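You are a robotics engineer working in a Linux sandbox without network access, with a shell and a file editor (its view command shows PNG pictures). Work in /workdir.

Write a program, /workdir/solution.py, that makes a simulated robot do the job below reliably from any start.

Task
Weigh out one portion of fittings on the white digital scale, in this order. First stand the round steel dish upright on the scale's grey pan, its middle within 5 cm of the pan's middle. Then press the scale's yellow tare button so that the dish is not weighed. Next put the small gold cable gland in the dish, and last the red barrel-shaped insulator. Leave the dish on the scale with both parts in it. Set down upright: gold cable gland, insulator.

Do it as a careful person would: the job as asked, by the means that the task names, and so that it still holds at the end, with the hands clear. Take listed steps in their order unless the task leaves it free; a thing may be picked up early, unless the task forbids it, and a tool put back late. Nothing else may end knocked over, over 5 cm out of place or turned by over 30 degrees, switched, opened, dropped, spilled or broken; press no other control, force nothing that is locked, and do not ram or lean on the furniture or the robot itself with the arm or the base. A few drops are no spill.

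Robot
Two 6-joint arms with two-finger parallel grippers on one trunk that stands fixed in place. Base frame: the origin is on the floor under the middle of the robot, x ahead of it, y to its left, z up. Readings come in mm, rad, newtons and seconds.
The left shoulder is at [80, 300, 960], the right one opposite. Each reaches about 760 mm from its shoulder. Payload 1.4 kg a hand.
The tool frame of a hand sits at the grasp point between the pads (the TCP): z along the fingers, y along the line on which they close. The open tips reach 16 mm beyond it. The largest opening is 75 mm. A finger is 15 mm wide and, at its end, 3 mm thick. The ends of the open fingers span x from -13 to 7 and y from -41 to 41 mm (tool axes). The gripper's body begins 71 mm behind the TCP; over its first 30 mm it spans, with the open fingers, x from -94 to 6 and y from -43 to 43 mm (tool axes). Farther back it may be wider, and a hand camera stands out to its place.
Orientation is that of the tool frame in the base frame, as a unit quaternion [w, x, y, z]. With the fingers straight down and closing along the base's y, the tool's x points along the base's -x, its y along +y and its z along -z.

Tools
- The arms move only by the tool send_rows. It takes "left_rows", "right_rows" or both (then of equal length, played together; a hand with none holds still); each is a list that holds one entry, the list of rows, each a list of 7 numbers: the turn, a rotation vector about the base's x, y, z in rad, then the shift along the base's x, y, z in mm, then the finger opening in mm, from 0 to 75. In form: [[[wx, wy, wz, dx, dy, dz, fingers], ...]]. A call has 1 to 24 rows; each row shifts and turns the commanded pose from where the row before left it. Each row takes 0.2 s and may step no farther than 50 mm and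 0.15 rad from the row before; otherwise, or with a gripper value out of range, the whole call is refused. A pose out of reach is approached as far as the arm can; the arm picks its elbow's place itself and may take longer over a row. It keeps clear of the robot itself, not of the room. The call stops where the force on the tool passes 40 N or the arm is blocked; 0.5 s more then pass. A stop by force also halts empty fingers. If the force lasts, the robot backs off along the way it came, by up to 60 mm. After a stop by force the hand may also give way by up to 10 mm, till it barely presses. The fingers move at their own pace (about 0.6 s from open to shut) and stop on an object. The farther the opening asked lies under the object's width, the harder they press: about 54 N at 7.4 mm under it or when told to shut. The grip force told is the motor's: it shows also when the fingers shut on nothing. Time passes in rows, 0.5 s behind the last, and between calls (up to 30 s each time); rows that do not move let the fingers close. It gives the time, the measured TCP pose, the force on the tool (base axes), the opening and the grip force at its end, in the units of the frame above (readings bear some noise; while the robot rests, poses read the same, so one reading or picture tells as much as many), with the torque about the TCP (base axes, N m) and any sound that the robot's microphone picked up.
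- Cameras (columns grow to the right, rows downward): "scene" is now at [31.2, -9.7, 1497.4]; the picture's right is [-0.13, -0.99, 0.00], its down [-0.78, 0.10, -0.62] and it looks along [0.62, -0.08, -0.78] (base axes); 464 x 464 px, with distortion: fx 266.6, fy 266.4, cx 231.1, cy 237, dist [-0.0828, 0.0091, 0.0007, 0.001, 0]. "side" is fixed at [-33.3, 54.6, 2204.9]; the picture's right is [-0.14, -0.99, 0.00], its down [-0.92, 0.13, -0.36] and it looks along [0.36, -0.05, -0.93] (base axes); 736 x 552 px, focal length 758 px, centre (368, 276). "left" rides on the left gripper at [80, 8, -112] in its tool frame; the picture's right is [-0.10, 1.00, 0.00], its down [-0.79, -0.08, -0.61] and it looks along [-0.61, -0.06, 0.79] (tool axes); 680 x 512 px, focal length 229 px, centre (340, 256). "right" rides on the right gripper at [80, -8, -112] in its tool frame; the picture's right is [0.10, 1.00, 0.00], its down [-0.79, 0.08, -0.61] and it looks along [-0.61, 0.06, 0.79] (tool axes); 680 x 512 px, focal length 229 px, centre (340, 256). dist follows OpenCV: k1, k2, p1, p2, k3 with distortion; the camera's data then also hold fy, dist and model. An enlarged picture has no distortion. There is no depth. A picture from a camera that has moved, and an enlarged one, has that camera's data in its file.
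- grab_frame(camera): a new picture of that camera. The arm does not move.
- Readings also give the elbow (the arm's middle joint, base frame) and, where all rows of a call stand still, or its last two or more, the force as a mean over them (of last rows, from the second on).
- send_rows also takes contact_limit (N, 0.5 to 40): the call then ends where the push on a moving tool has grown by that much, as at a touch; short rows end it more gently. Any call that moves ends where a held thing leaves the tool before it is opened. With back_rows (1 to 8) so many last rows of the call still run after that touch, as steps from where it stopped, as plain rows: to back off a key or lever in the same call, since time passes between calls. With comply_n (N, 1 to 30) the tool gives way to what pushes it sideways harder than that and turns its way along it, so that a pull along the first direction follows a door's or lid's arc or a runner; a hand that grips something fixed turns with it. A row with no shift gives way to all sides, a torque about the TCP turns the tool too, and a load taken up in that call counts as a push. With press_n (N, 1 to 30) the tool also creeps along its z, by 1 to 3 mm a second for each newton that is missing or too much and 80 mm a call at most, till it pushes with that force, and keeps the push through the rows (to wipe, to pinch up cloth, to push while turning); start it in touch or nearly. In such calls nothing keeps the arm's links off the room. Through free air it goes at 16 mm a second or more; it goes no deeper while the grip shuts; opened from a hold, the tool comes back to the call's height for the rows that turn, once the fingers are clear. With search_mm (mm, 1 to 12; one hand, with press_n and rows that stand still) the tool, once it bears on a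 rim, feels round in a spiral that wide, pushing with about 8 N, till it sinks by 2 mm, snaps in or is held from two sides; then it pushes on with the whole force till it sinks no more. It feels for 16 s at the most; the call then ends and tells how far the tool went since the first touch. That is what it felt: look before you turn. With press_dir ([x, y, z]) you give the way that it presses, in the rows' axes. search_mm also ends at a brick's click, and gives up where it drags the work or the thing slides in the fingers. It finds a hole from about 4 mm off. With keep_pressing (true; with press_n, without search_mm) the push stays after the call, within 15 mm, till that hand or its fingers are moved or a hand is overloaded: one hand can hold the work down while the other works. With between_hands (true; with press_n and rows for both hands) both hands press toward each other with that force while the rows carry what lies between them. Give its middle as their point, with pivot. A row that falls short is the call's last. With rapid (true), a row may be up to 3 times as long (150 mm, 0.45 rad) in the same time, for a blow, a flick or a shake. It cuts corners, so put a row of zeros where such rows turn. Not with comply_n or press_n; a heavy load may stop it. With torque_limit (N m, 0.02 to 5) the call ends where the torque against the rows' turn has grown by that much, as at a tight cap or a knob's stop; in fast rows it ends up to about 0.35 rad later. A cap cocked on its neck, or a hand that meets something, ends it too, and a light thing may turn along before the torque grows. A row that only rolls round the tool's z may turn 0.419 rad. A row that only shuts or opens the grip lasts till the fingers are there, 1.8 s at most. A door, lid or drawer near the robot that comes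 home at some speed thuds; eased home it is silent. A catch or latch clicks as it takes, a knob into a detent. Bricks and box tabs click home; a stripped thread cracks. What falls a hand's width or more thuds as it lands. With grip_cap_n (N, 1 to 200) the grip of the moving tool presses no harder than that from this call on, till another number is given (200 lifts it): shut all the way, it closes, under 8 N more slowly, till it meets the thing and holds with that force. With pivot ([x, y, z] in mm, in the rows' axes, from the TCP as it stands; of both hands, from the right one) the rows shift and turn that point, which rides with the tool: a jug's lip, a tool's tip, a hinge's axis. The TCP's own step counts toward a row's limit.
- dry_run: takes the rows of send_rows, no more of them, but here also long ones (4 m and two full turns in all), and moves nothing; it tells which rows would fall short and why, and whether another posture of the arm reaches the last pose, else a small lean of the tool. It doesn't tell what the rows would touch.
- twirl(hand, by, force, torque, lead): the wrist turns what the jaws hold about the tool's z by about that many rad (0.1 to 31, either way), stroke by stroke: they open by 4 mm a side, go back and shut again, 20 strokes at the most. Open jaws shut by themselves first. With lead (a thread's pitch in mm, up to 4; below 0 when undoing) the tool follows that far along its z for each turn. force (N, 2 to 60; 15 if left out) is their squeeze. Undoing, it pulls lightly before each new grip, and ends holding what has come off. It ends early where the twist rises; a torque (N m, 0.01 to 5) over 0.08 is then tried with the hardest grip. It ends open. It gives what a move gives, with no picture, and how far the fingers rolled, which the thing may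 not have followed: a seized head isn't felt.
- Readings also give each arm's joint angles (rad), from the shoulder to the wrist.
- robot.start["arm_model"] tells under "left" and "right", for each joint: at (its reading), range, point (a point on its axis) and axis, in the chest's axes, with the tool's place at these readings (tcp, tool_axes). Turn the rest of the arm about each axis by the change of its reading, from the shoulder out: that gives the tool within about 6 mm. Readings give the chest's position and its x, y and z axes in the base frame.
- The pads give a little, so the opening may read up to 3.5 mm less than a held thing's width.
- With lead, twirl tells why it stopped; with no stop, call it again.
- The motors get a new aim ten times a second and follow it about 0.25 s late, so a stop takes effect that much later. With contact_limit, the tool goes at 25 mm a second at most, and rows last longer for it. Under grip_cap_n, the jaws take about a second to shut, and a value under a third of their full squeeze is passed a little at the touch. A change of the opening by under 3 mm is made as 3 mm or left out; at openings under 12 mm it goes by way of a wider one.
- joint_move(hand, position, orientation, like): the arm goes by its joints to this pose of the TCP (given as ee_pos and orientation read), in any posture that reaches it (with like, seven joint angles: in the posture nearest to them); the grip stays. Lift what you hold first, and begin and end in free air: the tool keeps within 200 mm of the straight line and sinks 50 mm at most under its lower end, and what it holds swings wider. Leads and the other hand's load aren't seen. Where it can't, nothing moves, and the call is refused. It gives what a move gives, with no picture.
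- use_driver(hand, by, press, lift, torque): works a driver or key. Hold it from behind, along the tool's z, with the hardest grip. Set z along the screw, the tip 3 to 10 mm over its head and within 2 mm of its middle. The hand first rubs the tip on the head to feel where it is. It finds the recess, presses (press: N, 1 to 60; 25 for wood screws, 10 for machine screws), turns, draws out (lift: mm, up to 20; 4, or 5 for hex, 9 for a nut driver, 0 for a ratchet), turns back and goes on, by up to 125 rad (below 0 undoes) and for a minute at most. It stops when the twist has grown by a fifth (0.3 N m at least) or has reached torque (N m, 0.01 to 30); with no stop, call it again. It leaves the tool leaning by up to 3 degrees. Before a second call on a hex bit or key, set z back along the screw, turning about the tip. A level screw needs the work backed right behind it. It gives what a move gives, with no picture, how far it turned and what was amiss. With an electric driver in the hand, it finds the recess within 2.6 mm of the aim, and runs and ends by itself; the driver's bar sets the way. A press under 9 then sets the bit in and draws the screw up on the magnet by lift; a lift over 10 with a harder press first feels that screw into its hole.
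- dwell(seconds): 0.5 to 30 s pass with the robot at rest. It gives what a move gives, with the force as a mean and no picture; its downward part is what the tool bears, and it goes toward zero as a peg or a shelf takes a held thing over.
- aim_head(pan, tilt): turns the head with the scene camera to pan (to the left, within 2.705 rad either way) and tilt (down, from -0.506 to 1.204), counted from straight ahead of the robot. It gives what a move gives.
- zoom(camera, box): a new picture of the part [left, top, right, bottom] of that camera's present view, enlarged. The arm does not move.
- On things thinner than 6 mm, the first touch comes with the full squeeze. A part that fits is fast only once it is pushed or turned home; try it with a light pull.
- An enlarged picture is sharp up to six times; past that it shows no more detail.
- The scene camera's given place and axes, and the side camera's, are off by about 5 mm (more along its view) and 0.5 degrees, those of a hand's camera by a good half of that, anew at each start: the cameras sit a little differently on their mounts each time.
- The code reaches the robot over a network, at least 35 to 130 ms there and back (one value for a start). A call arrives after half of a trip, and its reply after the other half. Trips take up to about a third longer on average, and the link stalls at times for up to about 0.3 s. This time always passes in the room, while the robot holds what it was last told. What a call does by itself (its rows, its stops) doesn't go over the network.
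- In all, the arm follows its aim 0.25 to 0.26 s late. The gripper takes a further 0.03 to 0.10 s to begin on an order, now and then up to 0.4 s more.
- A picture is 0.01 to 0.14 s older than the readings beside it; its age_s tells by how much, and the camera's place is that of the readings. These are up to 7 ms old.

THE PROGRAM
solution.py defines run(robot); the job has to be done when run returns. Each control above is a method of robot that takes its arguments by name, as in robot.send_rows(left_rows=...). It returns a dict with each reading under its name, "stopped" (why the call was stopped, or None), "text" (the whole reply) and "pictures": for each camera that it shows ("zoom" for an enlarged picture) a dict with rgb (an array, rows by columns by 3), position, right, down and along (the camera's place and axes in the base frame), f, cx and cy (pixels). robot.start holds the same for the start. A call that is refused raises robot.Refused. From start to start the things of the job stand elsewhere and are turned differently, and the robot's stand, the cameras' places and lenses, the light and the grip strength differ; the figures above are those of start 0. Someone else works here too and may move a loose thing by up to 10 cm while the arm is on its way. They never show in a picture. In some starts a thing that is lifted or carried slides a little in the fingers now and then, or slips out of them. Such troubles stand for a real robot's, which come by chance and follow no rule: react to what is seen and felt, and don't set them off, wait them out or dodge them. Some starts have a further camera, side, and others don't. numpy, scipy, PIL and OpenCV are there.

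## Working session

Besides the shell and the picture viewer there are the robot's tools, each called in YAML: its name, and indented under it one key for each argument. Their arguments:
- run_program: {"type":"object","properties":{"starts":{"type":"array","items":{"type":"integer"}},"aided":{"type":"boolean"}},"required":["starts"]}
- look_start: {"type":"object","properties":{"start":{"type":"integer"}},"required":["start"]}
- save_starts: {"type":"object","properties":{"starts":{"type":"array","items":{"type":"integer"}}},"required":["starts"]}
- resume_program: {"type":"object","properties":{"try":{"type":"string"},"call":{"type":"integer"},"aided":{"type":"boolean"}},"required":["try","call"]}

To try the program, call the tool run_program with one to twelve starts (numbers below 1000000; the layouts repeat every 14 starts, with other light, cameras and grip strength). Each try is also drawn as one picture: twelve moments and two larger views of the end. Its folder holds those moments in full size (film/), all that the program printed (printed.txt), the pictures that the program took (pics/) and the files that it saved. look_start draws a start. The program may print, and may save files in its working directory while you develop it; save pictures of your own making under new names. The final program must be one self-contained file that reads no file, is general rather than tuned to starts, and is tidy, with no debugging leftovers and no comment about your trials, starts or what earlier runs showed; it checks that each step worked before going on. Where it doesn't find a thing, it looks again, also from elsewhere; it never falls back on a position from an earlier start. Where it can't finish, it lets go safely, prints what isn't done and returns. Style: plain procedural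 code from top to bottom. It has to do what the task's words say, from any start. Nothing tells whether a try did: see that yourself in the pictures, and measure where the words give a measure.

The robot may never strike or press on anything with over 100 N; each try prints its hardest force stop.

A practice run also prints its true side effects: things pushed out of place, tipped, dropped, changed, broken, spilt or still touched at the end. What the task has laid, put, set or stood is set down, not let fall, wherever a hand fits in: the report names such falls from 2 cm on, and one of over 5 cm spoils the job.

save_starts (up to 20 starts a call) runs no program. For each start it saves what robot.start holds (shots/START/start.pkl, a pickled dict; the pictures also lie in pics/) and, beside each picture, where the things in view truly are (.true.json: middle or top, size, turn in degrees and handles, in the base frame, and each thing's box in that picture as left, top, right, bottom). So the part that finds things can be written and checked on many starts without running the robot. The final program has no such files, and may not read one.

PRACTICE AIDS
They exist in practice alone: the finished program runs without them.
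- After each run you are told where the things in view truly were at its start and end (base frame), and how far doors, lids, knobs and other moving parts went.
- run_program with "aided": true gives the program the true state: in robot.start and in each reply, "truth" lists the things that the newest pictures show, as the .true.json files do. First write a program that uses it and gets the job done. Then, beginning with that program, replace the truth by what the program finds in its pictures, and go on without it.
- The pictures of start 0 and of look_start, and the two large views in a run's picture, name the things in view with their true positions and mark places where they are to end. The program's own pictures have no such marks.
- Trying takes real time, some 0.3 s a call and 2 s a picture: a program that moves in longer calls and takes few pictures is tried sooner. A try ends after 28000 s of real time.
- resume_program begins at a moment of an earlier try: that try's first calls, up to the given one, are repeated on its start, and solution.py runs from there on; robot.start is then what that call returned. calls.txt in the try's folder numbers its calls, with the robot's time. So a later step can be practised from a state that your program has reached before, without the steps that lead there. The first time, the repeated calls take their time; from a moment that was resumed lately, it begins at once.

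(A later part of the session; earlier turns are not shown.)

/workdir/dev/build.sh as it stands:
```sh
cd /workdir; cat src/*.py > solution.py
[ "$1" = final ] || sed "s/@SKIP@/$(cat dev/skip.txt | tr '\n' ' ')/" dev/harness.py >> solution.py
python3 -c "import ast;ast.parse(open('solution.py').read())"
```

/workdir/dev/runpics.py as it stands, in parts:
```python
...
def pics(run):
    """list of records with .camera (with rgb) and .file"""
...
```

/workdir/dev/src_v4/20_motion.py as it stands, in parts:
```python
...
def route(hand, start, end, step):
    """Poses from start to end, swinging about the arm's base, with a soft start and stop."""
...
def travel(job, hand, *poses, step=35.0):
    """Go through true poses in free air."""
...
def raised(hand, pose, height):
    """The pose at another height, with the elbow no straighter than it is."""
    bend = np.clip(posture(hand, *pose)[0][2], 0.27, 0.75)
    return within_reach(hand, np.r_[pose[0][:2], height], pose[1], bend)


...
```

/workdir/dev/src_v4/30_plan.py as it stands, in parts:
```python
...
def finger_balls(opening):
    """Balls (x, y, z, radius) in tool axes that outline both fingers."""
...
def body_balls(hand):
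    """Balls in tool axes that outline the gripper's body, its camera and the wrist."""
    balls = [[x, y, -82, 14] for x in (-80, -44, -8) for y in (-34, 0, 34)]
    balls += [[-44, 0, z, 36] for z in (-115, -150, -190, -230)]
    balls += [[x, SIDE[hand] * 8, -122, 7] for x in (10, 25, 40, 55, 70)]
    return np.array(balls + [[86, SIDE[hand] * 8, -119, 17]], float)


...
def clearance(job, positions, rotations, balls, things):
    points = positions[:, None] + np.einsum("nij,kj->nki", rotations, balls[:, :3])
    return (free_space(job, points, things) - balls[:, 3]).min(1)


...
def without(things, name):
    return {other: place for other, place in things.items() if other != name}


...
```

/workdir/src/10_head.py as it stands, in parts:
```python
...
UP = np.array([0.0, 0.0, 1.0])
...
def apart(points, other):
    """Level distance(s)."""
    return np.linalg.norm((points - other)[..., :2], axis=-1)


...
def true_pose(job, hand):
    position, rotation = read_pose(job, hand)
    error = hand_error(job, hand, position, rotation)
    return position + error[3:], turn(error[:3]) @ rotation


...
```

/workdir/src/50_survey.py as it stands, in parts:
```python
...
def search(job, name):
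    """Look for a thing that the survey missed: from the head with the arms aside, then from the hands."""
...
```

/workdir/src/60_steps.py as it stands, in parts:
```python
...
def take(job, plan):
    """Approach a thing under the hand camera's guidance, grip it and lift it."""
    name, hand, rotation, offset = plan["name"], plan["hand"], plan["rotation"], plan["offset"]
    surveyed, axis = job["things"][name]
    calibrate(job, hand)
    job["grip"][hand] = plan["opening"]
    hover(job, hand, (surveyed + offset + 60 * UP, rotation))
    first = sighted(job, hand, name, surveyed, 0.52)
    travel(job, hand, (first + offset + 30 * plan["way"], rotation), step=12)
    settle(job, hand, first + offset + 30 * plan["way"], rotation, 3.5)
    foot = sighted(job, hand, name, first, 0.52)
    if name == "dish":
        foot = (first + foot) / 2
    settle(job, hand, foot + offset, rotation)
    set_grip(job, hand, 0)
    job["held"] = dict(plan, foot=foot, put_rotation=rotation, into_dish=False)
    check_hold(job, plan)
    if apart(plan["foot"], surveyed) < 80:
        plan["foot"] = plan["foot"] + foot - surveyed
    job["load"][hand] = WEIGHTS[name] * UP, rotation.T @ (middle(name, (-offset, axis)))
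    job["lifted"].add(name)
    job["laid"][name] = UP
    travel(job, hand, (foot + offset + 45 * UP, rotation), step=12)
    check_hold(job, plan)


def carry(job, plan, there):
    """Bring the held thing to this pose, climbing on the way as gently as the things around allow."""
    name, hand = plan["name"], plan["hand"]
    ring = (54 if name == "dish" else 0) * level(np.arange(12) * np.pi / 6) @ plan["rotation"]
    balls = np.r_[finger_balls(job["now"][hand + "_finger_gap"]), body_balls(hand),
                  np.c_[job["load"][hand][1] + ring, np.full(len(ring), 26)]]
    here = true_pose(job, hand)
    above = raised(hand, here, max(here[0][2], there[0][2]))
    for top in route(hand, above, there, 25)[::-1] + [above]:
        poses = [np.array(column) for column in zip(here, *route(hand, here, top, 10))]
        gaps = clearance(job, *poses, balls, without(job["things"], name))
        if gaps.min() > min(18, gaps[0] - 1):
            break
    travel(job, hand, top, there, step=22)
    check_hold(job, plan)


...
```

```bash
cd /workdir && grep -n "plan_part\|take\b\|set_down\|carry\|left the tool" runs/022_start35/log.txt | cut -c1-250 | tail -14; awk '/> move_part gland/{on=1} on' runs/022_start35/log.txt | grep "#.* t[0-9]" | cut -c1-230 | head -16; echo; awk '/> move_part gland/{on=1} on' runs/022_start1063/log.txt | grep -B3 "left the tool" | grep "#.* t[0-9]"| cut -c1-230;  grep "< things" runs/022_start1063/log.txt | cut -c1-200
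```

```text
88:  > take
128:  > set_down
129:    > carry
214:  > plan_part gland
215:  < plan_part {cost: 47.48, name: gland, hand: right, opening: 52.00, offset: [ 0.  0. 25.], rotation: R(hd 24 tilt 54), way: [0. 0. 1.], foot: [666.  -25.7 972.3], put_rotation: R(hd 30 tilt 60), into_dish: True}
216:  > plan_part gland
217:  < plan_part {cost: 59.48, name: gland, hand: right, opening: 40.00, offset: [ 0.  0. 25.], rotation: R(hd 24 tilt 54), way: [0. 0. 1.], foot: [666.  -25.7 972.3], put_rotation: R(hd 30 tilt 60), into_dish: True}
218:  > take
240:    #91 t136.9 r 8 true [374.9 -68.1 929.4] lag [-2.1 -0.1 -5. ] [-0.4  0.6  0.2] F [0.9, -0.1, -2.4] gap 0.0 27.5 stopped in row 8 (right hand): the held thing left the tool; the commanded pose is now the measured one  
241:  !  take Trouble('the right hand was stopped: stopped in row 8 (right hand): the held thing left the tool; the commanded pose is now the measured one')
242:!  move_part Trouble('the right hand was stopped: stopped in row 8 (right hand): the held thing left the tool; the commanded pose is now the measured one')
    #81 t124.7 r 24 true [ 371.3  -73.2 1049.8] lag [ -2.2  -4.  104.6] [-0.6  0.5 -0.1] F [-2.8, -4.0, -2.6] gap 51.9 0.0   
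    #82 t126.5 r 6 true [373.1 -67.7 950. ] lag [-0.8  1.2  5.1] [ 0.2 -0.5 -0.1] F [0.3, -1.2, 3.8] gap 51.9 0.2   
    #85 t129.2 r 4 true [372.5 -68.5 919.4] lag [-1.2  0.5  4.9] [ 0.1 -0.3  0.1] F [-0.1, -0.3, 3.2] gap 51.9 0.0   
    #86 t130.1 r 1 true [374.2 -68.7 914.7] lag [-0.7  0.9  5. ] [ 0.1 -0.4 -0.2] F [-0.4, -0.4, 2.0] gap 51.9 0.1   
    #89 t132.8 r 4 true [373.4 -70.  883.6] lag [-1.5  1.   4.4] [ 0.3 -0.4 -0.1] F [-1.0, 0.4, 3.4] gap 51.9 0.0   
    #90 t134.8 r 4 true [373.2 -70.  882.7] lag [-1.7  1.   3.5] [ 0.4 -0.4 -0. ] F [-1.5, 0.5, 2.3] gap 23.5 49.9   
    #91 t136.9 r 8 true [374.9 -68.1 929.4] lag [-2.1 -0.1 -5. ] [-0.4  0.6  0.2] F [0.9, -0.1, -2.4] gap 0.0 27.5 stopped in row 8 (right hand): the held thing left the tool; the commanded pose is now the measured one  
  #92 t142.3 r 24 true [ 331.7 -378.7 1068.7] lag [37.4 35.1 -1.1] [-0.7 -1.8  7.5] F [4.5, 1.7, 3.5] gap 0.0 28.4   ['heard: thud, thud, thud, thud']
  #93 t144.2 r 6 true [ 297.3 -413.4 1071.6] lag [ 3.2 -0.3  1.7] [-0.2 -0.7 -0.2] F [0.5, 1.6, 0.3] gap 0.0 28.1   
  #101 t148.8 l 10 true [ 177.3  530.  1066.7] lag [-0.6 -1.7 -3.3] [-0.6  0.5  0. ] F [1.8, -0.6, 0.5] gap 75.0 0.1   
  #102 t151.4 r 10 true [ 180.3 -533.2 1072.6] lag [ 2.4 -1.4  2.6] [-0.6 -0.3 -0. ] F [2.7, -1.5, 3.9] gap 0.0 28.7   
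  #109 t158.5 l 24 true [ 426.   342.3 1044.3] lag [  7.8 338.3  19.3] [-0.2 -0.4 40. ] F [-3.5, 1.0, -2.2] gap 75.0 0.1   
  #110 t163.3 l 21 true [ 417.     7.6 1027. ] lag [-1.2  3.6  2. ] [0.1 0.2 0. ] F [-2.8, 3.3, -1.6] gap 75.0 0.1   
  #113 t167.6 l 12 true [ 483.1   41.9 1007.3] lag [-0.6 -0.8 -2.7] [0.5 0.8 0.8] F [1.7, -2.9, 0.8] gap 75.0 0.0   
  #116 t173.4 l 20 true [435.3 -68.4 998.1] lag [-0.7  2.3  3.1] [-0.   0.2 -0.5] F [-2.1, 3.2, -1.3] gap 75.0 0.1   
#119 t178.7 l 16 true [ 299.8   14.9 1085.8] lag [ 1.9 -1.6 -4.1] [0.6 0.4 0.5] F [1.8, -1.5, 0.2] gap 75.0 0.0   

    #129 t197.8 r 1 true [520.1  63.1 887.7] lag [-1.7 -0.4 -4.8] [-0.6  0.7 -0. ] F [6.5, 7.9, -0.7] gap 65.9 0.2   
    #130 t198.7 r 1 true [518.5  62.8 884.7] lag [-2.4 -0.7 -6.6] [-0.8  0.9  0. ] F [3.8, 4.3, -0.9] gap 65.9 0.1   
    #131 t200.3 r 4 true [519.   62.8 884.1] lag [-1.9 -0.7 -7.2] [-0.6  0.8 -0. ] F [2.5, 2.6, -0.8] gap 38.8 60.1   
    #132 t202.9 r 7 true [520.6  63.2 927.2] lag [ -1.7  -2.3 -13. ] [-0.9  1.  -0.1] F [-0.3, 0.4, 0.0] gap 0.0 43.7 stopped in row 7 (right hand): the held thing left the tool; the commanded pose is now the measured one  
    #148 t234.9 r 1 true [497.3  57.9 886.3] lag [ 1.7 -1.1  8.1] [ 0.8 -0.3 -0.1] F [0.1, -0.9, 0.9] gap 65.9 0.1   
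    #149 t235.8 r 1 true [498.1  56.9 886.2] lag [ 1.1 -1.1  7. ] [ 0.7 -0.3  0.2] F [-1.5, -1.7, 1.4] gap 65.9 0.0   
    #150 t237.6 r 4 true [497.8  57.2 886.2] lag [ 0.8 -0.8  7. ] [ 0.7 -0.3  0.2] F [-1.9, -3.0, 0.5] gap 35.7 59.9   
    #151 t240.1 r 9 true [501.5  58.1 930.9] lag [ -0.5  -1.5 -10.2] [-0.7  0.9 -0.1] F [-0.2, -0.6, -2.1] gap 0.0 46.1 stopped in row 9 (right hand): the held thing left the tool; the commanded pose is now the measured one  
  < things dish: [519.2 204.  881. ] [0. 0. 1.] gland: [454.4 -52.3 877.5] [0. 0. 1.] insulator: [504.2   9.8 880. ] [0. 0. 1.]
< things dish: [519.2 204.  881. ] [0. 0. 1.] gland: [454.4 -52.3 877.5] [0. 0. 1.] insulator: [504.2   9.8 880. ] [0. 0. 1.]
< things dish: [ 690.7 -121.6  978. ] [0. 0. 1.] gland: [454.4 -52.3 877.5] [0. 0. 1.] insulator: [504.2   9.8 880. ] [0. 0. 1.]
< things dish: [ 690.7 -121.2  978. ] [0. 0. 1.] gland: [454.4 -52.3 877.5] [0. 0. 1.] insulator: [504.2   9.8 880. ] [0. 0. 1.]
< things dish: [ 690.7 -121.6  978. ] [0. 0. 1.] gland: [684.3 -93.4 988.5] [0. 0. 1.] insulator: [518.2  63.9 880. ] [0. 0. 1.]
< things dish: [ 690.7 -121.2  978. ] [0. 0. 1.] gland: [684.6 -93.1 988.5] [0. 0. 1.] insulator: [499.8  54.4 880. ] [0. 0. 1.]
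< things dish: [ 690.7 -121.2  978. ] [0. 0. 1.] gland: [684.6 -93.1 988.5] [0. 0. 1.] insulator: [493.6  74.4 880. ] [0. 0. 1.]
< things dish: [ 690.7 -120.8  978. ] [0. 0. 1.] gland: [684.4 -93.2 988.5] [0. 0. 1.] insulator: [ 676.1 -147.7  991. ] [0. 0. 1.]
```

View /workdir/runs/022_start35/film.png

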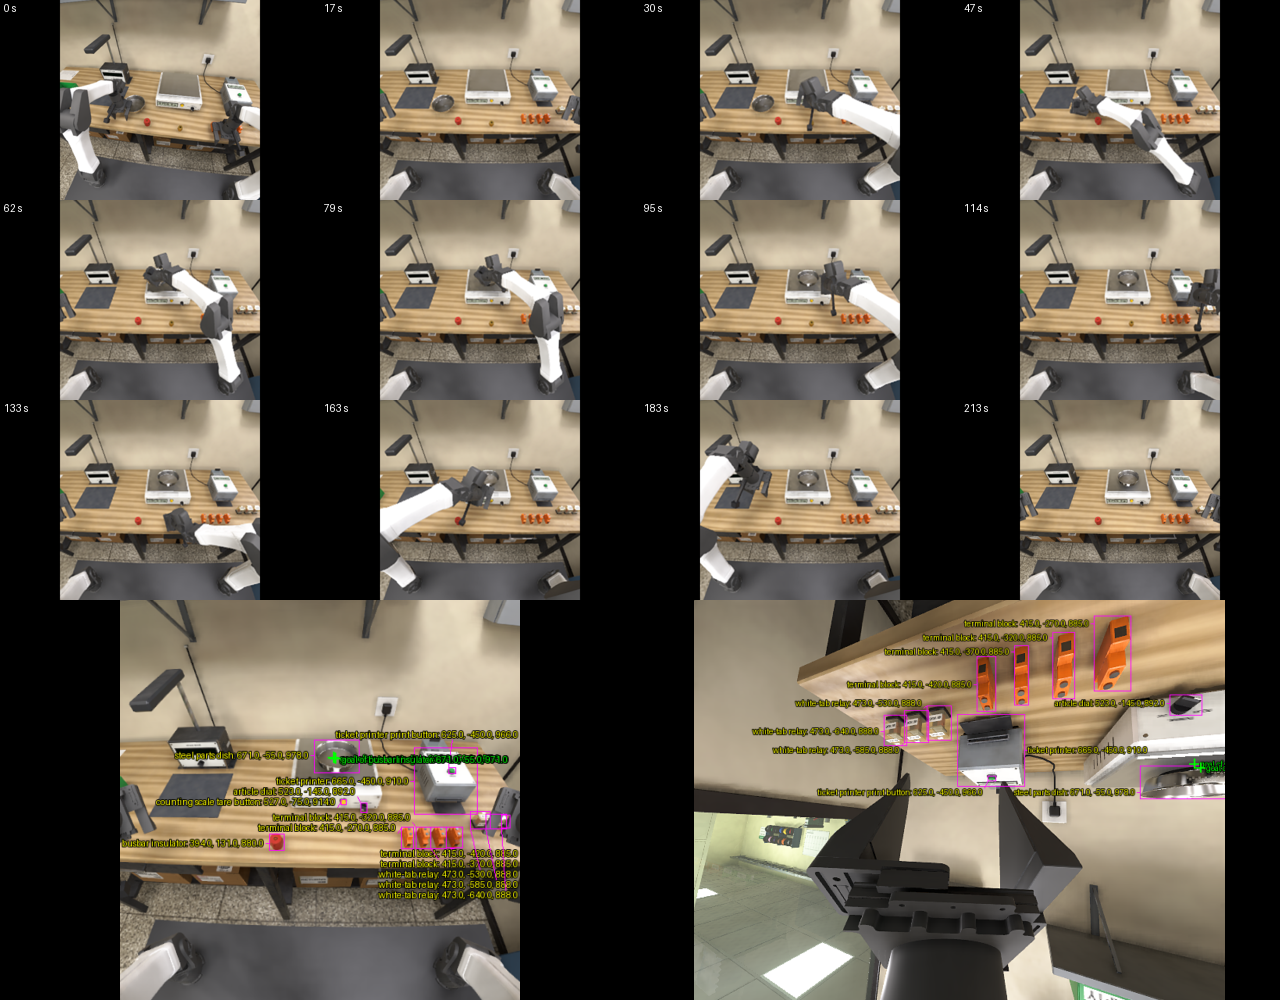

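```bash
cd /workdir && export OMP_NUM_THREADS=1 OPENBLAS_NUM_THREADS=1; cat > dev/landings.py <<'EOF'
import glob,re,numpy as np
np.set_printoptions(precision=0,suppress=True)
V=lambda s: np.array(s.split(),float)
for run in sorted(glob.glob('/workdir/runs/*')):
    try: L=open(run+'/log.txt').read().split('\n')
    except Exception: continue
    name=None; before=None; pend=None
    for l in L:
        m=re.search(r'> (move_part (\w+)|stand_dish)',l)
        if m: name=m.group(2) or 'dish'
        if '< things' in l:
            T={k:(V(a),V(b)) for k,a,b in re.findall(r'(\w+): \[([^]]*)\] \[([^]]*)\]',l)}
            if pend:
                n,p,kind=pend; pend=None
                print(run[-13:],kind,n,'tcp',p,'->',*( (T[n][0],'moved',(T[n][0]-p)[:2],'axis z %.0f'%T[n][1][2]) if n in T else ['lost']))
        if 'left the tool' in l and l.strip().startswith('#'): pend=name,V(re.search(r'true \[([^]]*)\]',l).group(1)),'slip'
EOF
python3 dev/landings.py; grep -h "front" runs/022_*/log.txt
```

```text
s/009_start12 slip insulator tcp [457.  35. 927.] -> [457.  30. 880.] moved [-1. -4.] axis z 1
s/009_start25 slip dish tcp [ 585.  -55. 1075.] -> [635.  38. 881.] moved [50. 93.] axis z 1
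ns/011_start3 slip insulator tcp [ 641.  -66. 1057.] -> [642. -61. 991.] moved [1. 4.] axis z -1
ns/012_start2 slip dish tcp [545. 370. 981.] -> [531. 431. 881.] moved [-14.  61.] axis z 1
ns/012_start3 slip insulator tcp [453.  14. 927.] -> [435.  -7. 880.] moved [-18. -21.] axis z 1
ns/012_start9 slip dish tcp [477.  72. 997.] -> [502.  68. 881.] moved [25. -5.] axis z 1
ns/012_start9 slip gland tcp [ 429. -212.  928.] -> [ 434. -211.  878.] moved [5. 2.] axis z 1
ns/012_start9 slip gland tcp [ 435. -210.  927.] -> [ 408. -179.  872.] moved [-27.  31.] axis z 0
s/013_start29 slip gland tcp [ 488. -178.  924.] -> [ 486. -178.  878.] moved [-2.  0.] axis z 1
s/013_start31 slip dish tcp [ 576.  141. 1002.] -> [587. 195. 881.] moved [11. 53.] axis z 1
ns/014_start4 slip gland tcp [ 355. -195.  926.] -> lost
s/017_start35 slip dish tcp [ 419.  218. 1050.] -> [488. 222. 881.] moved [69.  4.] axis z 1
s/017_start40 slip insulator tcp [ 525.  -12. 1035.] -> [493.  11. 880.] moved [-32.  22.] axis z 1
s/017_start41 slip insulator tcp [ 538.    2. 1043.] -> [519.  20. 880.] moved [-19.  19.] axis z 1
022_start1063 slip insulator tcp [521.  63. 927.] -> [500.  54. 880.] moved [-21.  -9.] axis z 1
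022_start1063 slip insulator tcp [502.  58. 931.] -> [494.  74. 880.] moved [-8. 16.] axis z 1
s/022_start35 slip gland tcp [375. -68. 929.] -> lost
  > counter_front
  < counter_front 315.00
  > counter_front
  < counter_front 370.00
  > counter_front
  < counter_front 360.00
  > counter_front
  < counter_front 365.00
  > counter_front
  < counter_front 270.00
  > counter_front
  < counter_front 310.00
  > counter_front
  < counter_front 325.00
```

```bash
cd /workdir && export OMP_NUM_THREADS=1 OPENBLAS_NUM_THREADS=1; rm -rf dev/src_v5; cp -r src dev/src_v5; python3 - <<'EOF'
import re
p='src/60_steps.py'; s=open(p).read()
s=s.replace('''    travel(job, hand, (foot + offset + 45 * UP, rotation), step=12)
    check_hold''','''    travel(job, hand, (foot + offset + (45 if name == "dish" else 18) * UP, rotation), step=12)
    check_hold''')
s=s.replace('''        poses = [np.array(column) for column in zip(here, *route(hand, here, top, 10))]
        gaps = clearance(job, *poses, balls, without(job["things"], name))
        if gaps.min() > min(18, gaps[0] - 1):
            break''','''        positions, rotations = map(np.array, zip(here, *route(hand, here, top, 10)))
        gaps = clearance(job, positions, rotations, balls, without(job["things"], name))
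        if np.all(gaps > np.minimum(18, gaps[0] - 1 + 0.4 * apart(positions, here[0]))):
            break''')
open(p,'w').write(s)
EOF
cat > dev/testcarry.py <<'EOF'
exec(open('/workdir/dev/runpics.py').read().split("if __name__")[0])
for run in sorted(sum([glob.glob(g) for g in sys.argv[1:]],[])):
    done=set()
    for p in pics(run):
        st=' '.join(p['stack'])
        if 'set_down' in st and 'sighted' in st and p['job']['held'] and p['job']['held']['name'] not in done:
            job=dict(p['job'],now=p['now']); held=job['held']; name,hand=held['name'],held['hand']; done.add(name)
            there=true_pose(job,hand); here=(held['foot']+held['offset']+12*UP,held['rotation'])
            balls=np.r_[finger_balls(job["now"][hand+"_finger_gap"]),body_balls(hand),np.c_[[job["load"][hand][1]],[26]]]
            above=raised(hand,here,max(here[0][2],there[0][2]))
            for top in route(hand, above, there, 25)[::-1] + [above]:
                positions, rotations = map(np.array, zip(here, *route(hand, here, top, 10)))
                gaps = clearance(job, positions, rotations, balls, without(job["things"], name))
                if np.all(gaps > np.minimum(18, gaps[0] - 1 + 0.4 * apart(positions, here[0]))): break
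            print(run[-10:],name[:5],hand[0],'edge %.0f scale %.0f'%(here[0][0]-job['front'],job['scale'][0][0]-here[0][0]),'top',top[0]-here[0],'gap0 %.0f'%gaps[0],'min later %.0f'%gaps[len(gaps)//3:].min())
EOF
python3 dev/testcarry.py 'runs/022*' 'runs/017*' 'runs/013*'
```

```text
13_start28 gland r edge 35 scale 92 top [108.6  28.  162.2] gap0 3 min later 22
13_start28 insul r edge 50 scale 77 top [ 142.6 -118.9  161.4] gap0 6 min later 19
13_start29 gland r edge 111 scale 53 top [ 29.1   6.5 164.8] gap0 3 min later 9
13_start29 insul r edge 78 scale 86 top [ 95.2 -36.3 162.6] gap0 5 min later 22
13_start30 gland l edge 83 scale 127 top [182.1  67.  162.7] gap0 3 min later 19
13_start30 insul l edge 150 scale 60 top [ 53.3 -22.9 162.5] gap0 5 min later 15
13_start31 gland r edge 89 scale 75 top [ 73.8  28.2 174. ] gap0 3 min later 19
13_start31 insul r edge 86 scale 78 top [ 80.8 -37.4 163.1] gap0 6 min later 21
13_start32 gland r edge 32 scale 129 top [159.    2.2 162.1] gap0 3 min later 20
13_start32 insul r edge 121 scale 41 top [ 18.3  -0.4 162.2] gap0 5 min later 9
13_start33 gland r edge 126 scale 66 top [ 57.7  17.9 163.8] gap0 3 min later 12
13_start33 insul r edge 120 scale 72 top [ 69.8 -13.5 162.3] gap0 4 min later 20
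13_start34 gland r edge 79 scale 115 top [153.4 -27.8 160.7] gap0 4 min later 22
13_start34 insul r edge 98 scale 97 top [127.1 -69.4 161.7] gap0 5 min later 18
17_start36 gland r edge 93 scale 67 top [ 61.2  -0.2 164. ] gap0 2 min later 17
17_start36 insul r edge 57 scale 103 top [142.8   6.2 162.9] gap0 5 min later 18
17_start37 gland r edge 55 scale 66 top [ 67.2   2.4 164.3] gap0 3 min later 15
17_start37 insul r edge 61 scale 60 top [ 56.2 -39.4 162.6] gap0 5 min later 19
17_start38 gland r edge 63 scale 99 top [117.3  15.1 164.4] gap0 2 min later 23
17_start38 insul r edge 75 scale 86 top [ 95.6 -56.9 160.2] gap0 7 min later 22
17_start39 gland r edge 42 scale 70 top [ 66.4   9.5 165. ] gap0 3 min later 18
17_start39 insul r edge 62 scale 50 top [ 33.3  -8.9 165. ] gap0 5 min later 13
17_start40 gland r edge 49 scale 111 top [138.5  38.9 161.3] gap0 3 min later 24
17_start40 insul r edge 127 scale 32 top [  2.5  -1.8 162.2] gap0 6 min later 7
17_start41 gland r edge 96 scale 101 top [143.6 -24.4 176.7] gap0 3 min later 20
17_start41 insul r edge 150 scale 47 top [ 23.4 -20.6 162.3] gap0 7 min later 13
_start1001 gland r edge 61 scale 157 top [224.5 -12.8 173.7] gap0 2 min later 21
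_start1001 insul r edge 76 scale 141 top [ 203.8 -181.9  162.4] gap0 7 min later 18
_start1039 gland r edge 86 scale 75 top [ 82.8  30.5 171.2] gap0 3 min later 15
_start1039 insul r edge 84 scale 77 top [ 77.3 -34.9 161.6] gap0 5 min later 21
_start1063 gland r edge 94 scale 101 top [141.6 -29.3 169.2] gap0 4 min later 19
_start1063 insul r edge 133 scale 62 top [ 57.  -59.9 163.1] gap0 7 min later 19
_start1065 gland r edge 114 scale 52 top [ 32.8  -1.1 165.4] gap0 2 min later 7
_start1065 insul r edge 80 scale 85 top [ 93.1 -27.6 162.8] gap0 5 min later 23
_start1070 gland r edge 79 scale 115 top [147.6 -24.6 158.7] gap0 4 min later 23
_start1070 insul r edge 97 scale 97 top [124.5 -62.5 159.9] gap0 6 min later 19
22_start38 gland r edge 62 scale 99 top [116.4  15.  164.5] gap0 2 min later 24
22_start38 insul r edge 75 scale 86 top [ 95.5 -56.3 160. ] gap0 7 min later 21
```

```bash
cd /workdir && bash dev/build.sh; cat dev/summ.py | head -40
```

```text
import pickle, json, glob, numpy as np, sys, os
for i in sorted(int(d) for d in os.listdir('shots')):
    s=pickle.load(open(f'shots/{i}/start.pkl','rb'))
    T={}
    for f in glob.glob(f'shots/{i}/pics/*.true.json'):
        for t in json.load(open(f))['things']: T[t['name']]=t
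    g=lambda n: (T[n].get('centre',T[n].get('top')),T[n].get('yaw'),T[n].get('size')) if n in T else None
    print(i,list(s['pictures']),'L',s['left_ee_pos'],'R',s['right_ee_pos'],s['head pan, tilt'],s['chest position'])
    for n in ['steel parts dish','counting scale pan','counting scale tare button','gold cable gland','busbar insulator']:
        print('    ',n,g(n), T[n].get('foot_top_z','') if n in T else '', T[n].get('axis','') if n in T else '')
    print('     other:',[n for n in T if n not in ['steel parts dish','counting scale pan','counting scale tare button','gold cable gland','busbar insulator']])
```

run_program:
  starts: [35,4,1008,1005,1006,1009]

```text
start 35: the program ran to its end; ended at 227 s after 143 calls; force stops 0; side effects: none; picture: runs/023_start35/film.png
truly, at the start (base frame, mm): steel parts dish middle [517.0, 246.0, 881.0], turned 173.0 degrees; counting scale pan top [693.0, -50.0, 957.0], turned -90.0 degrees; counting scale tare button middle [527.0, -75.0, 914.0], slid to -0.0 (shut 0.0, open 4.0); gold cable gland middle [378.0, -69.0, 877.0], turned 22.0 degrees; parts dish top [517.0, 246.0, 874.0], turned 173.0 degrees; busbar insulator middle [394.0, 131.0, 880.0], turned 44.0 degrees; terminal block middle [415.0, -320.0, 885.0], turned -90.0 degrees; terminal block middle [415.0, -270.0, 885.0], turned -90.0 degrees; terminal block middle [415.0, -420.0, 885.0], turned -90.0 degrees; article dial middle [523.0, -145.0, 892.0], turned to 0.0 degrees (shut 0.0, open 120.0); store counter second drawer middle [538.0, -275.0, 735.0], slid to 0.0 (shut 0.0, open 360.0); white-tab relay middle [473.0, -530.0, 888.0], turned -90.0 degrees; white-tab relay middle [473.0, -585.0, 888.0], turned -90.0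 degrees; ticket printer print button middle [625.0, -450.0, 966.0], slid to -0.0 (shut 0.0, open 4.0); white-tab relay middle [473.0, -640.0, 888.0], turned -90.0 degrees; ticket printer middle [665.0, -450.0, 910.0], turned -90.0 degrees
truly, at the end (base frame, mm): steel parts dish middle [670.0, -56.0, 978.0], turned 141.0 degrees; counting scale pan top [693.0, -50.0, 957.0], turned -90.0 degrees; counting scale tare button middle [527.0, -75.0, 914.0], slid to -0.0 (shut 0.0, open 4.0); gold cable gland middle [689.0, -85.0, 988.0], turned 20.0 degrees; parts dish top [670.0, -56.0, 971.0], turned 141.0 degrees; busbar insulator middle [649.0, -54.0, 991.0], turned 5.0 degrees; terminal block middle [415.0, -420.0, 885.0], turned -90.0 degrees; terminal block middle [415.0, -370.0, 885.0], turned -90.0 degrees; terminal block middle [415.0, -320.0, 885.0], turned -90.0 degrees; terminal block middle [415.0, -270.0, 885.0], turned -90.0 degrees; white-tab relay middle [473.0, -530.0, 888.0], turned -90.0 degrees; white-tab relay middle [473.0, -585.0, 888.0], turned -90.0 degrees; white-tab relay middle [473.0, -640.0, 888.0], turned -90.0 degrees; ticket printer print button middle [625.0, -450.0, 966.0], slid to -0.0 (shut 0.0, open 4.0); article dial middle [523.0, -145.0, 892.0], turned to 0.0 degrees (shut 0.0, open 120.0); ticket printer middle [665.0, -450.0, 910.0], turned -90.0 degrees
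truly, parts that move: counting scale tare button slides from 0 (shut) to 4 (open) mm: -0 at the start, -0 to 2.4 on the way, -0 at the end; article dial turns from 0 (shut) to 120 (open) degrees: 0 at the start, 0 to 0 on the way, 0 at the end; store counter second drawer slides from 0 (shut) to 360 (open) mm: 0 at the start, 0 to 0 on the way, 0 at the end; ticket printer print button slides from 0 (shut) to 4 (open) mm: -0 at the start, -0 to -0 on the way, -0 at the end; booking dial turns from 0 (shut) to 120 (open) degrees: -0 at the start, -0 to -0 on the way, -0 at the end; ticket roll cover turns from 0 (shut) to 95 (open) degrees: -0 at the start, -0 to -0 on the way, -0 at the end
The job is done.

start 4: the program ran to its end; ended at 201 s after 141 calls; force stops 0; side effects: none; picture: runs/023_start4/film.png
truly, at the start (base frame, mm): steel parts dish middle [572.0, 157.0, 881.0], turned 157.0 degrees; counting scale pan top [635.0, -192.0, 957.0], turned -90.0 degrees; counting scale tare button middle [469.0, -217.0, 914.0], slid to -0.0 (shut 0.0, open 4.0); gold cable gland middle [347.0, -192.0, 877.0], turned -178.0 degrees; parts dish top [572.0, 157.0, 874.0], turned 157.0 degrees; busbar insulator middle [434.0, -161.0, 880.0], turned 105.0 degrees; terminal block middle [415.0, -370.0, 885.0], turned -90.0 degrees; article dial middle [465.0, -287.0, 892.0], turned to 0.0 degrees (shut 0.0, open 120.0); terminal block middle [415.0, -420.0, 885.0], turned -90.0 degrees; terminal block middle [415.0, -470.0, 885.0], turned -90.0 degrees; terminal block middle [415.0, -520.0, 885.0], turned -90.0 degrees; store counter second drawer middle [538.0, -375.0, 735.0], slid to 0.0 (shut 0.0, open 360.0); counting scale middle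 [625.0, -192.0, 908.0], turned -90.0 degrees; store counter first drawer middle [538.0, 575.0, 735.0], slid to 0.0 (shut 0.0, open 360.0); booking dial middle [735.0, 380.0, 898.0], turned to -0.0 degrees (shut 0.0, open 120.0); white-tab relay middle [415.0, -672.0, 888.0], turned -90.0 degrees
truly, at the end (base frame, mm): steel parts dish middle [642.0, -187.0, 978.0], turned 116.0 degrees; counting scale pan top [635.0, -192.0, 957.0], turned -90.0 degrees; counting scale tare button middle [469.0, -217.0, 914.0], slid to -0.0 (shut 0.0, open 4.0); gold cable gland middle [654.0, -157.0, 988.0], turned -136.0 degrees; parts dish top [642.0, -187.0, 971.0], turned 116.0 degrees; busbar insulator middle [632.0, -201.0, 991.0], turned 105.0 degrees; terminal block middle [415.0, -420.0, 885.0], turned -90.0 degrees; terminal block middle [415.0, -370.0, 885.0], turned -90.0 degrees; terminal block middle [415.0, -470.0, 885.0], turned -90.0 degrees; terminal block middle [415.0, -520.0, 885.0], turned -90.0 degrees; article dial middle [465.0, -287.0, 892.0], turned to 0.0 degrees (shut 0.0, open 120.0); white-tab relay middle [415.0, -672.0, 888.0], turned -90.0 degrees; ticket printer print button middle [625.0, -550.0, 966.0], slid to -0.0 (shut 0.0, open 4.0); white-tab relay middle [415.0, -727.0, 888.0], turned -90.0 degrees; store counter second drawer middle [538.0, -375.0, 735.0], slid to 0.0 (shut 0.0, open 360.0); ticket printer middle [665.0, -550.0, 910.0], turned -90.0 degrees
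truly, parts that move: counting scale tare button slides from 0 (shut) to 4 (open) mm: -0 at the start, -0 to 3.1 on the way, -0 at the end; article dial turns from 0 (shut) to 120 (open) degrees: 0 at the start, 0 to 0 on the way, 0 at the end; store counter second drawer slides from 0 (shut) to 360 (open) mm: 0 at the start, 0 to 0 on the way, 0 at the end; store counter first drawer slides from 0 (shut) to 360 (open) mm: 0 at the start, 0 to 0 on the way, 0 at the end; booking dial turns from 0 (shut) to 120 (open) degrees: -0 at the start, -0 to -0 on the way, -0 at the end; ticket printer print button slides from 0 (shut) to 4 (open) mm: -0 at the start, -0 to -0 on the way, -0 at the end
The job is done.

start 1008: the program ran to its end; ended at 205 s after 137 calls; force stops 0; side effects: none; picture: runs/023_start1008/film.png
truly, at the start (base frame, mm): steel parts dish middle [499.0, 116.0, 881.0], turned 106.0 degrees; counting scale pan top [599.0, -150.0, 957.0], turned -90.0 degrees; counting scale tare button middle [433.0, -175.0, 914.0], slid to -0.0 (shut 0.0, open 4.0); gold cable gland middle [347.0, -229.0, 877.0], turned -179.0 degrees; parts dish top [499.0, 116.0, 874.0], turned 106.0 degrees; busbar insulator middle [367.0, 83.0, 880.0], turned 150.0 degrees; terminal block middle [415.0, -370.0, 885.0], turned -90.0 degrees; article dial middle [429.0, -245.0, 892.0], turned to 0.0 degrees (shut 0.0, open 120.0); terminal block middle [415.0, -420.0, 885.0], turned -90.0 degrees; terminal block middle [415.0, -470.0, 885.0], turned -90.0 degrees; terminal block middle [415.0, -520.0, 885.0], turned -90.0 degrees; store counter second drawer middle [538.0, -375.0, 735.0], slid to 0.0 (shut 0.0, open 360.0); counting scale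 middle [589.0, -150.0, 908.0], turned -90.0 degrees; white-tab relay middle [379.0, -630.0, 888.0], turned -90.0 degrees; store counter first drawer middle [538.0, 575.0, 735.0], slid to 0.0 (shut 0.0, open 360.0); booking dial middle [735.0, 380.0, 898.0], turned to 0.0 degrees (shut 0.0, open 120.0)
truly, at the end (base frame, mm): steel parts dish middle [601.0, -143.0, 978.0], turned 93.0 degrees; counting scale pan top [599.0, -150.0, 957.0], turned -90.0 degrees; counting scale tare button middle [433.0, -175.0, 914.0], slid to -0.0 (shut 0.0, open 4.0); gold cable gland middle [638.0, -153.0, 988.0], turned 129.0 degrees; parts dish top [601.0, -143.0, 971.0], turned 93.0 degrees; busbar insulator middle [586.0, -139.0, 991.0], turned 114.0 degrees; terminal block middle [415.0, -420.0, 885.0], turned -90.0 degrees; terminal block middle [415.0, -370.0, 885.0], turned -90.0 degrees; terminal block middle [415.0, -470.0, 885.0], turned -90.0 degrees; terminal block middle [415.0, -520.0, 885.0], turned -90.0 degrees; article dial middle [429.0, -245.0, 892.0], turned to 0.0 degrees (shut 0.0, open 120.0); white-tab relay middle [379.0, -630.0, 888.0], turned -90.0 degrees; white-tab relay middle [379.0, -685.0, 888.0], turned -90.0 degrees; ticket printer print button middle [625.0, -550.0, 966.0], slid to -0.0 (shut 0.0, open 4.0); white-tab relay middle [379.0, -740.0, 888.0], turned -90.0 degrees; store counter second drawer middle [538.0, -375.0, 735.0], slid to 0.0 (shut 0.0, open 360.0)
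truly, parts that move: counting scale tare button slides from 0 (shut) to 4 (open) mm: -0 at the start, -0 to 4 on the way, -0 at the end; article dial turns from 0 (shut) to 120 (open) degrees: 0 at the start, 0 to 0 on the way, 0 at the end; store counter second drawer slides from 0 (shut) to 360 (open) mm: 0 at the start, 0 to 0 on the way, 0 at the end; store counter first drawer slides from 0 (shut) to 360 (open) mm: 0 at the start, 0 to 0 on the way, 0 at the end; booking dial turns from 0 (shut) to 120 (open) degrees: 0 at the start, 0 to 0 on the way, 0 at the end; ticket printer print button slides from 0 (shut) to 4 (open) mm: -0 at the start, -0 to -0 on the way, -0 at the end; ticket roll cover turns from 0 (shut) to 95 (open) degrees: -0 at the start, -0 to -0 on the way, -0 at the end
The job is done.

start 1005: the program ran to its end; ended at 196 s after 139 calls; force stops 0; side effects: none; picture: runs/023_start1005/film.png
truly, at the start (base frame, mm): steel parts dish middle [578.0, 55.0, 881.0], turned -167.0 degrees; counting scale pan top [634.0, -200.0, 957.0], turned -90.0 degrees; counting scale tare button middle [468.0, -225.0, 914.0], slid to -0.0 (shut 0.0, open 4.0); gold cable gland middle [405.0, -252.0, 877.0], turned -12.0 degrees; parts dish top [578.0, 55.0, 874.0], turned -167.0 degrees; busbar insulator middle [424.0, -119.0, 880.0], turned 24.0 degrees; article dial middle [464.0, -295.0, 892.0], turned to 0.0 degrees (shut 0.0, open 120.0); terminal block middle [465.0, -420.0, 885.0], turned -90.0 degrees; terminal block middle [465.0, -470.0, 885.0], turned -90.0 degrees; terminal block middle [465.0, -520.0, 885.0], turned -90.0 degrees; terminal block middle [465.0, -570.0, 885.0], turned -90.0 degrees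; store counter first drawer middle [588.0, 525.0, 735.0], slid to 0.0 (shut 0.0, open 360.0); counting scale middle [624.0, -200.0, 908.0], turned -90.0 degrees; store counter second drawer middle [588.0, -425.0, 735.0], slid to 0.0 (shut 0.0, open 360.0); booking dial middle [785.0, 330.0, 898.0], turned to -0.0 degrees (shut 0.0, open 120.0); white-tab relay middle [414.0, -680.0, 888.0], turned -90.0 degrees
truly, at the end (base frame, mm): steel parts dish middle [638.0, -196.0, 978.0], turned 175.0 degrees; counting scale pan top [634.0, -200.0, 957.0], turned -90.0 degrees; counting scale tare button middle [468.0, -225.0, 914.0], slid to -0.0 (shut 0.0, open 4.0); gold cable gland middle [676.0, -205.0, 988.0], turned -51.0 degrees; parts dish top [638.0, -196.0, 971.0], turned 175.0 degrees; busbar insulator middle [616.0, -196.0, 991.0], turned 12.0 degrees; terminal block middle [465.0, -420.0, 885.0], turned -90.0 degrees; terminal block middle [465.0, -470.0, 885.0], turned -90.0 degrees; article dial middle [464.0, -295.0, 892.0], turned to 0.0 degrees (shut 0.0, open 120.0); terminal block middle [465.0, -520.0, 885.0], turned -90.0 degrees; terminal block middle [465.0, -570.0, 885.0], turned -90.0 degrees; white-tab relay middle [414.0, -680.0, 888.0], turned -90.0 degrees; white-tab relay middle [414.0, -735.0, 888.0], turned -90.0 degrees; counting scale middle [624.0, -200.0, 908.0], turned -90.0 degrees; ticket printer print button middle [675.0, -600.0, 966.0], slid to -0.0 (shut 0.0, open 4.0); white-tab relay middle [414.0, -790.0, 888.0], turned -90.0 degrees
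truly, parts that move: counting scale tare button slides from 0 (shut) to 4 (open) mm: -0 at the start, -0 to 3.7 on the way, -0 at the end; article dial turns from 0 (shut) to 120 (open) degrees: 0 at the start, 0 to 0 on the way, 0 at the end; store counter first drawer slides from 0 (shut) to 360 (open) mm: 0 at the start, 0 to 0 on the way, 0 at the end; store counter second drawer slides from 0 (shut) to 360 (open) mm: 0 at the start, 0 to 0 on the way, 0 at the end; booking dial turns from 0 (shut) to 120 (open) degrees: -0 at the start, -0 to -0 on the way, -0 at the end; ticket printer print button slides from 0 (shut) to 4 (open) mm: -0 at the start, -0 to -0 on the way, -0 at the end
The job is done.

start 1006: the program ran to its end; ended at 231 s after 147 calls; force stops 0; side effects: none; picture: runs/023_start1006/film.png
truly, at the start (base frame, mm): steel parts dish middle [674.0, 194.0, 881.0], turned -101.0 degrees; counting scale pan top [685.0, -63.0, 957.0], turned -90.0 degrees; counting scale tare button middle [519.0, -88.0, 914.0], slid to -0.0 (shut 0.0, open 4.0); gold cable gland middle [416.0, -170.0, 877.0], turned 71.0 degrees; parts dish top [674.0, 194.0, 874.0], turned -101.0 degrees; busbar insulator middle [452.0, 30.0, 880.0], turned 149.0 degrees; terminal block middle [465.0, -320.0, 885.0], turned -90.0 degrees; terminal block middle [465.0, -370.0, 885.0], turned -90.0 degrees; terminal block middle [465.0, -420.0, 885.0], turned -90.0 degrees; terminal block middle [465.0, -470.0, 885.0], turned -90.0 degrees; article dial middle [515.0, -158.0, 892.0], turned to 0.0 degrees (shut 0.0, open 120.0); store counter second drawer middle [588.0, -325.0, 735.0], slid to 0.0 (shut 0.0, open 360.0); white-tab relay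 middle [465.0, -543.0, 888.0], turned -90.0 degrees; white-tab relay middle [465.0, -598.0, 888.0], turned -90.0 degrees; ticket printer print button middle [675.0, -500.0, 966.0], slid to -0.0 (shut 0.0, open 4.0); white-tab relay middle [465.0, -653.0, 888.0], turned -90.0 degrees
truly, at the end (base frame, mm): steel parts dish middle [659.0, -59.0, 978.0], turned -132.0 degrees; counting scale pan top [685.0, -63.0, 957.0], turned -90.0 degrees; counting scale tare button middle [519.0, -88.0, 914.0], slid to -0.0 (shut 0.0, open 4.0); gold cable gland middle [680.0, -83.0, 988.0], turned 80.0 degrees; parts dish top [659.0, -59.0, 971.0], turned -132.0 degrees; busbar insulator middle [640.0, -58.0, 991.0], turned 127.0 degrees; terminal block middle [465.0, -420.0, 885.0], turned -90.0 degrees; terminal block middle [465.0, -370.0, 885.0], turned -90.0 degrees; terminal block middle [465.0, -470.0, 885.0], turned -90.0 degrees; terminal block middle [465.0, -320.0, 885.0], turned -90.0 degrees; white-tab relay middle [465.0, -543.0, 888.0], turned -90.0 degrees; white-tab relay middle [465.0, -598.0, 888.0], turned -90.0 degrees; white-tab relay middle [465.0, -653.0, 888.0], turned -90.0 degrees; article dial middle [515.0, -158.0, 892.0], turned to 0.0 degrees (shut 0.0, open 120.0); ticket printer print button middle [675.0, -500.0, 966.0], slid to -0.0 (shut 0.0, open 4.0)
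truly, parts that move: counting scale tare button slides from 0 (shut) to 4 (open) mm: -0 at the start, -0 to 3.9 on the way, -0 at the end; article dial turns from 0 (shut) to 120 (open) degrees: 0 at the start, 0 to 0 on the way, 0 at the end; store counter second drawer slides from 0 (shut) to 360 (open) mm: 0 at the start, 0 to 0 on the way, 0 at the end; ticket printer print button slides from 0 (shut) to 4 (open) mm: -0 at the start, -0 to -0 on the way, -0 at the end; booking dial turns from 0 (shut) to 120 (open) degrees: 0 at the start, 0 to 0 on the way, 0 at the end
The job is done.

start 1009: the program ran to its end; ended at 201 s after 139 calls; force stops 0; side effects: none; picture: runs/023_start1009/film.png
truly, at the start (base frame, mm): steel parts dish middle [507.0, 110.0, 881.0], turned -62.0 degrees; counting scale pan top [685.0, -157.0, 957.0], turned -90.0 degrees; counting scale tare button middle [519.0, -182.0, 914.0], slid to -0.0 (shut 0.0, open 4.0); gold cable gland middle [474.0, -177.0, 877.0], turned -157.0 degrees; parts dish top [507.0, 110.0, 874.0], turned -62.0 degrees; busbar insulator middle [440.0, -107.0, 880.0], turned -157.0 degrees; article dial middle [515.0, -252.0, 892.0], turned to 0.0 degrees (shut 0.0, open 120.0); terminal block middle [465.0, -420.0, 885.0], turned -90.0 degrees; terminal block middle [465.0, -470.0, 885.0], turned -90.0 degrees; terminal block middle [465.0, -520.0, 885.0], turned -90.0 degrees; store counter second drawer middle [588.0, -425.0, 735.0], slid to 0.0 (shut 0.0, open 360.0); terminal block middle [465.0, -570.0, 885.0], turned -90.0 degrees; counting scale middle [675.0, -157.0, 908.0], turned -90.0 degrees; store counter first drawer middle [588.0, 525.0, 735.0], slid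 to 0.0 (shut 0.0, open 360.0); white-tab relay middle [465.0, -692.0, 888.0], turned -90.0 degrees; ticket printer print button middle [675.0, -600.0, 966.0], slid to -0.0 (shut 0.0, open 4.0)
truly, at the end (base frame, mm): steel parts dish middle [653.0, -165.0, 978.0], turned -79.0 degrees; counting scale pan top [685.0, -157.0, 957.0], turned -90.0 degrees; counting scale tare button middle [519.0, -182.0, 914.0], slid to -0.0 (shut 0.0, open 4.0); gold cable gland middle [676.0, -190.0, 988.0], turned -165.0 degrees; parts dish top [653.0, -165.0, 971.0], turned -79.0 degrees; busbar insulator middle [636.0, -155.0, 991.0], turned -175.0 degrees; terminal block middle [465.0, -420.0, 885.0], turned -90.0 degrees; terminal block middle [465.0, -470.0, 885.0], turned -90.0 degrees; terminal block middle [465.0, -520.0, 885.0], turned -90.0 degrees; terminal block middle [465.0, -570.0, 885.0], turned -90.0 degrees; article dial middle [515.0, -252.0, 892.0], turned to 0.0 degrees (shut 0.0, open 120.0); white-tab relay middle [465.0, -637.0, 888.0], turned -90.0 degrees; white-tab relay middle [465.0, -692.0, 888.0], turned -90.0 degrees; white-tab relay middle [465.0, -747.0, 888.0], turned -90.0 degrees; ticket printer print button middle [675.0, -600.0, 966.0], slid to -0.0 (shut 0.0, open 4.0); store counter second drawer middle [588.0, -425.0, 735.0], slid to 0.0 (shut 0.0, open 360.0)
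truly, parts that move: counting scale tare button slides from 0 (shut) to 4 (open) mm: -0 at the start, -0 to 3.8 on the way, -0 at the end; article dial turns from 0 (shut) to 120 (open) degrees: 0 at the start, 0 to 0 on the way, 0 at the end; store counter second drawer slides from 0 (shut) to 360 (open) mm: 0 at the start, 0 to 0 on the way, 0 at the end; store counter first drawer slides from 0 (shut) to 360 (open) mm: 0 at the start, 0 to 0 on the way, 0 at the end; ticket printer print button slides from 0 (shut) to 4 (open) mm: -0 at the start, -0 to -0 on the way, -0 at the end; booking dial turns from 0 (shut) to 120 (open) degrees: -0 at the start, -0 to -0 on the way, -0 at the end
The job is done.
```

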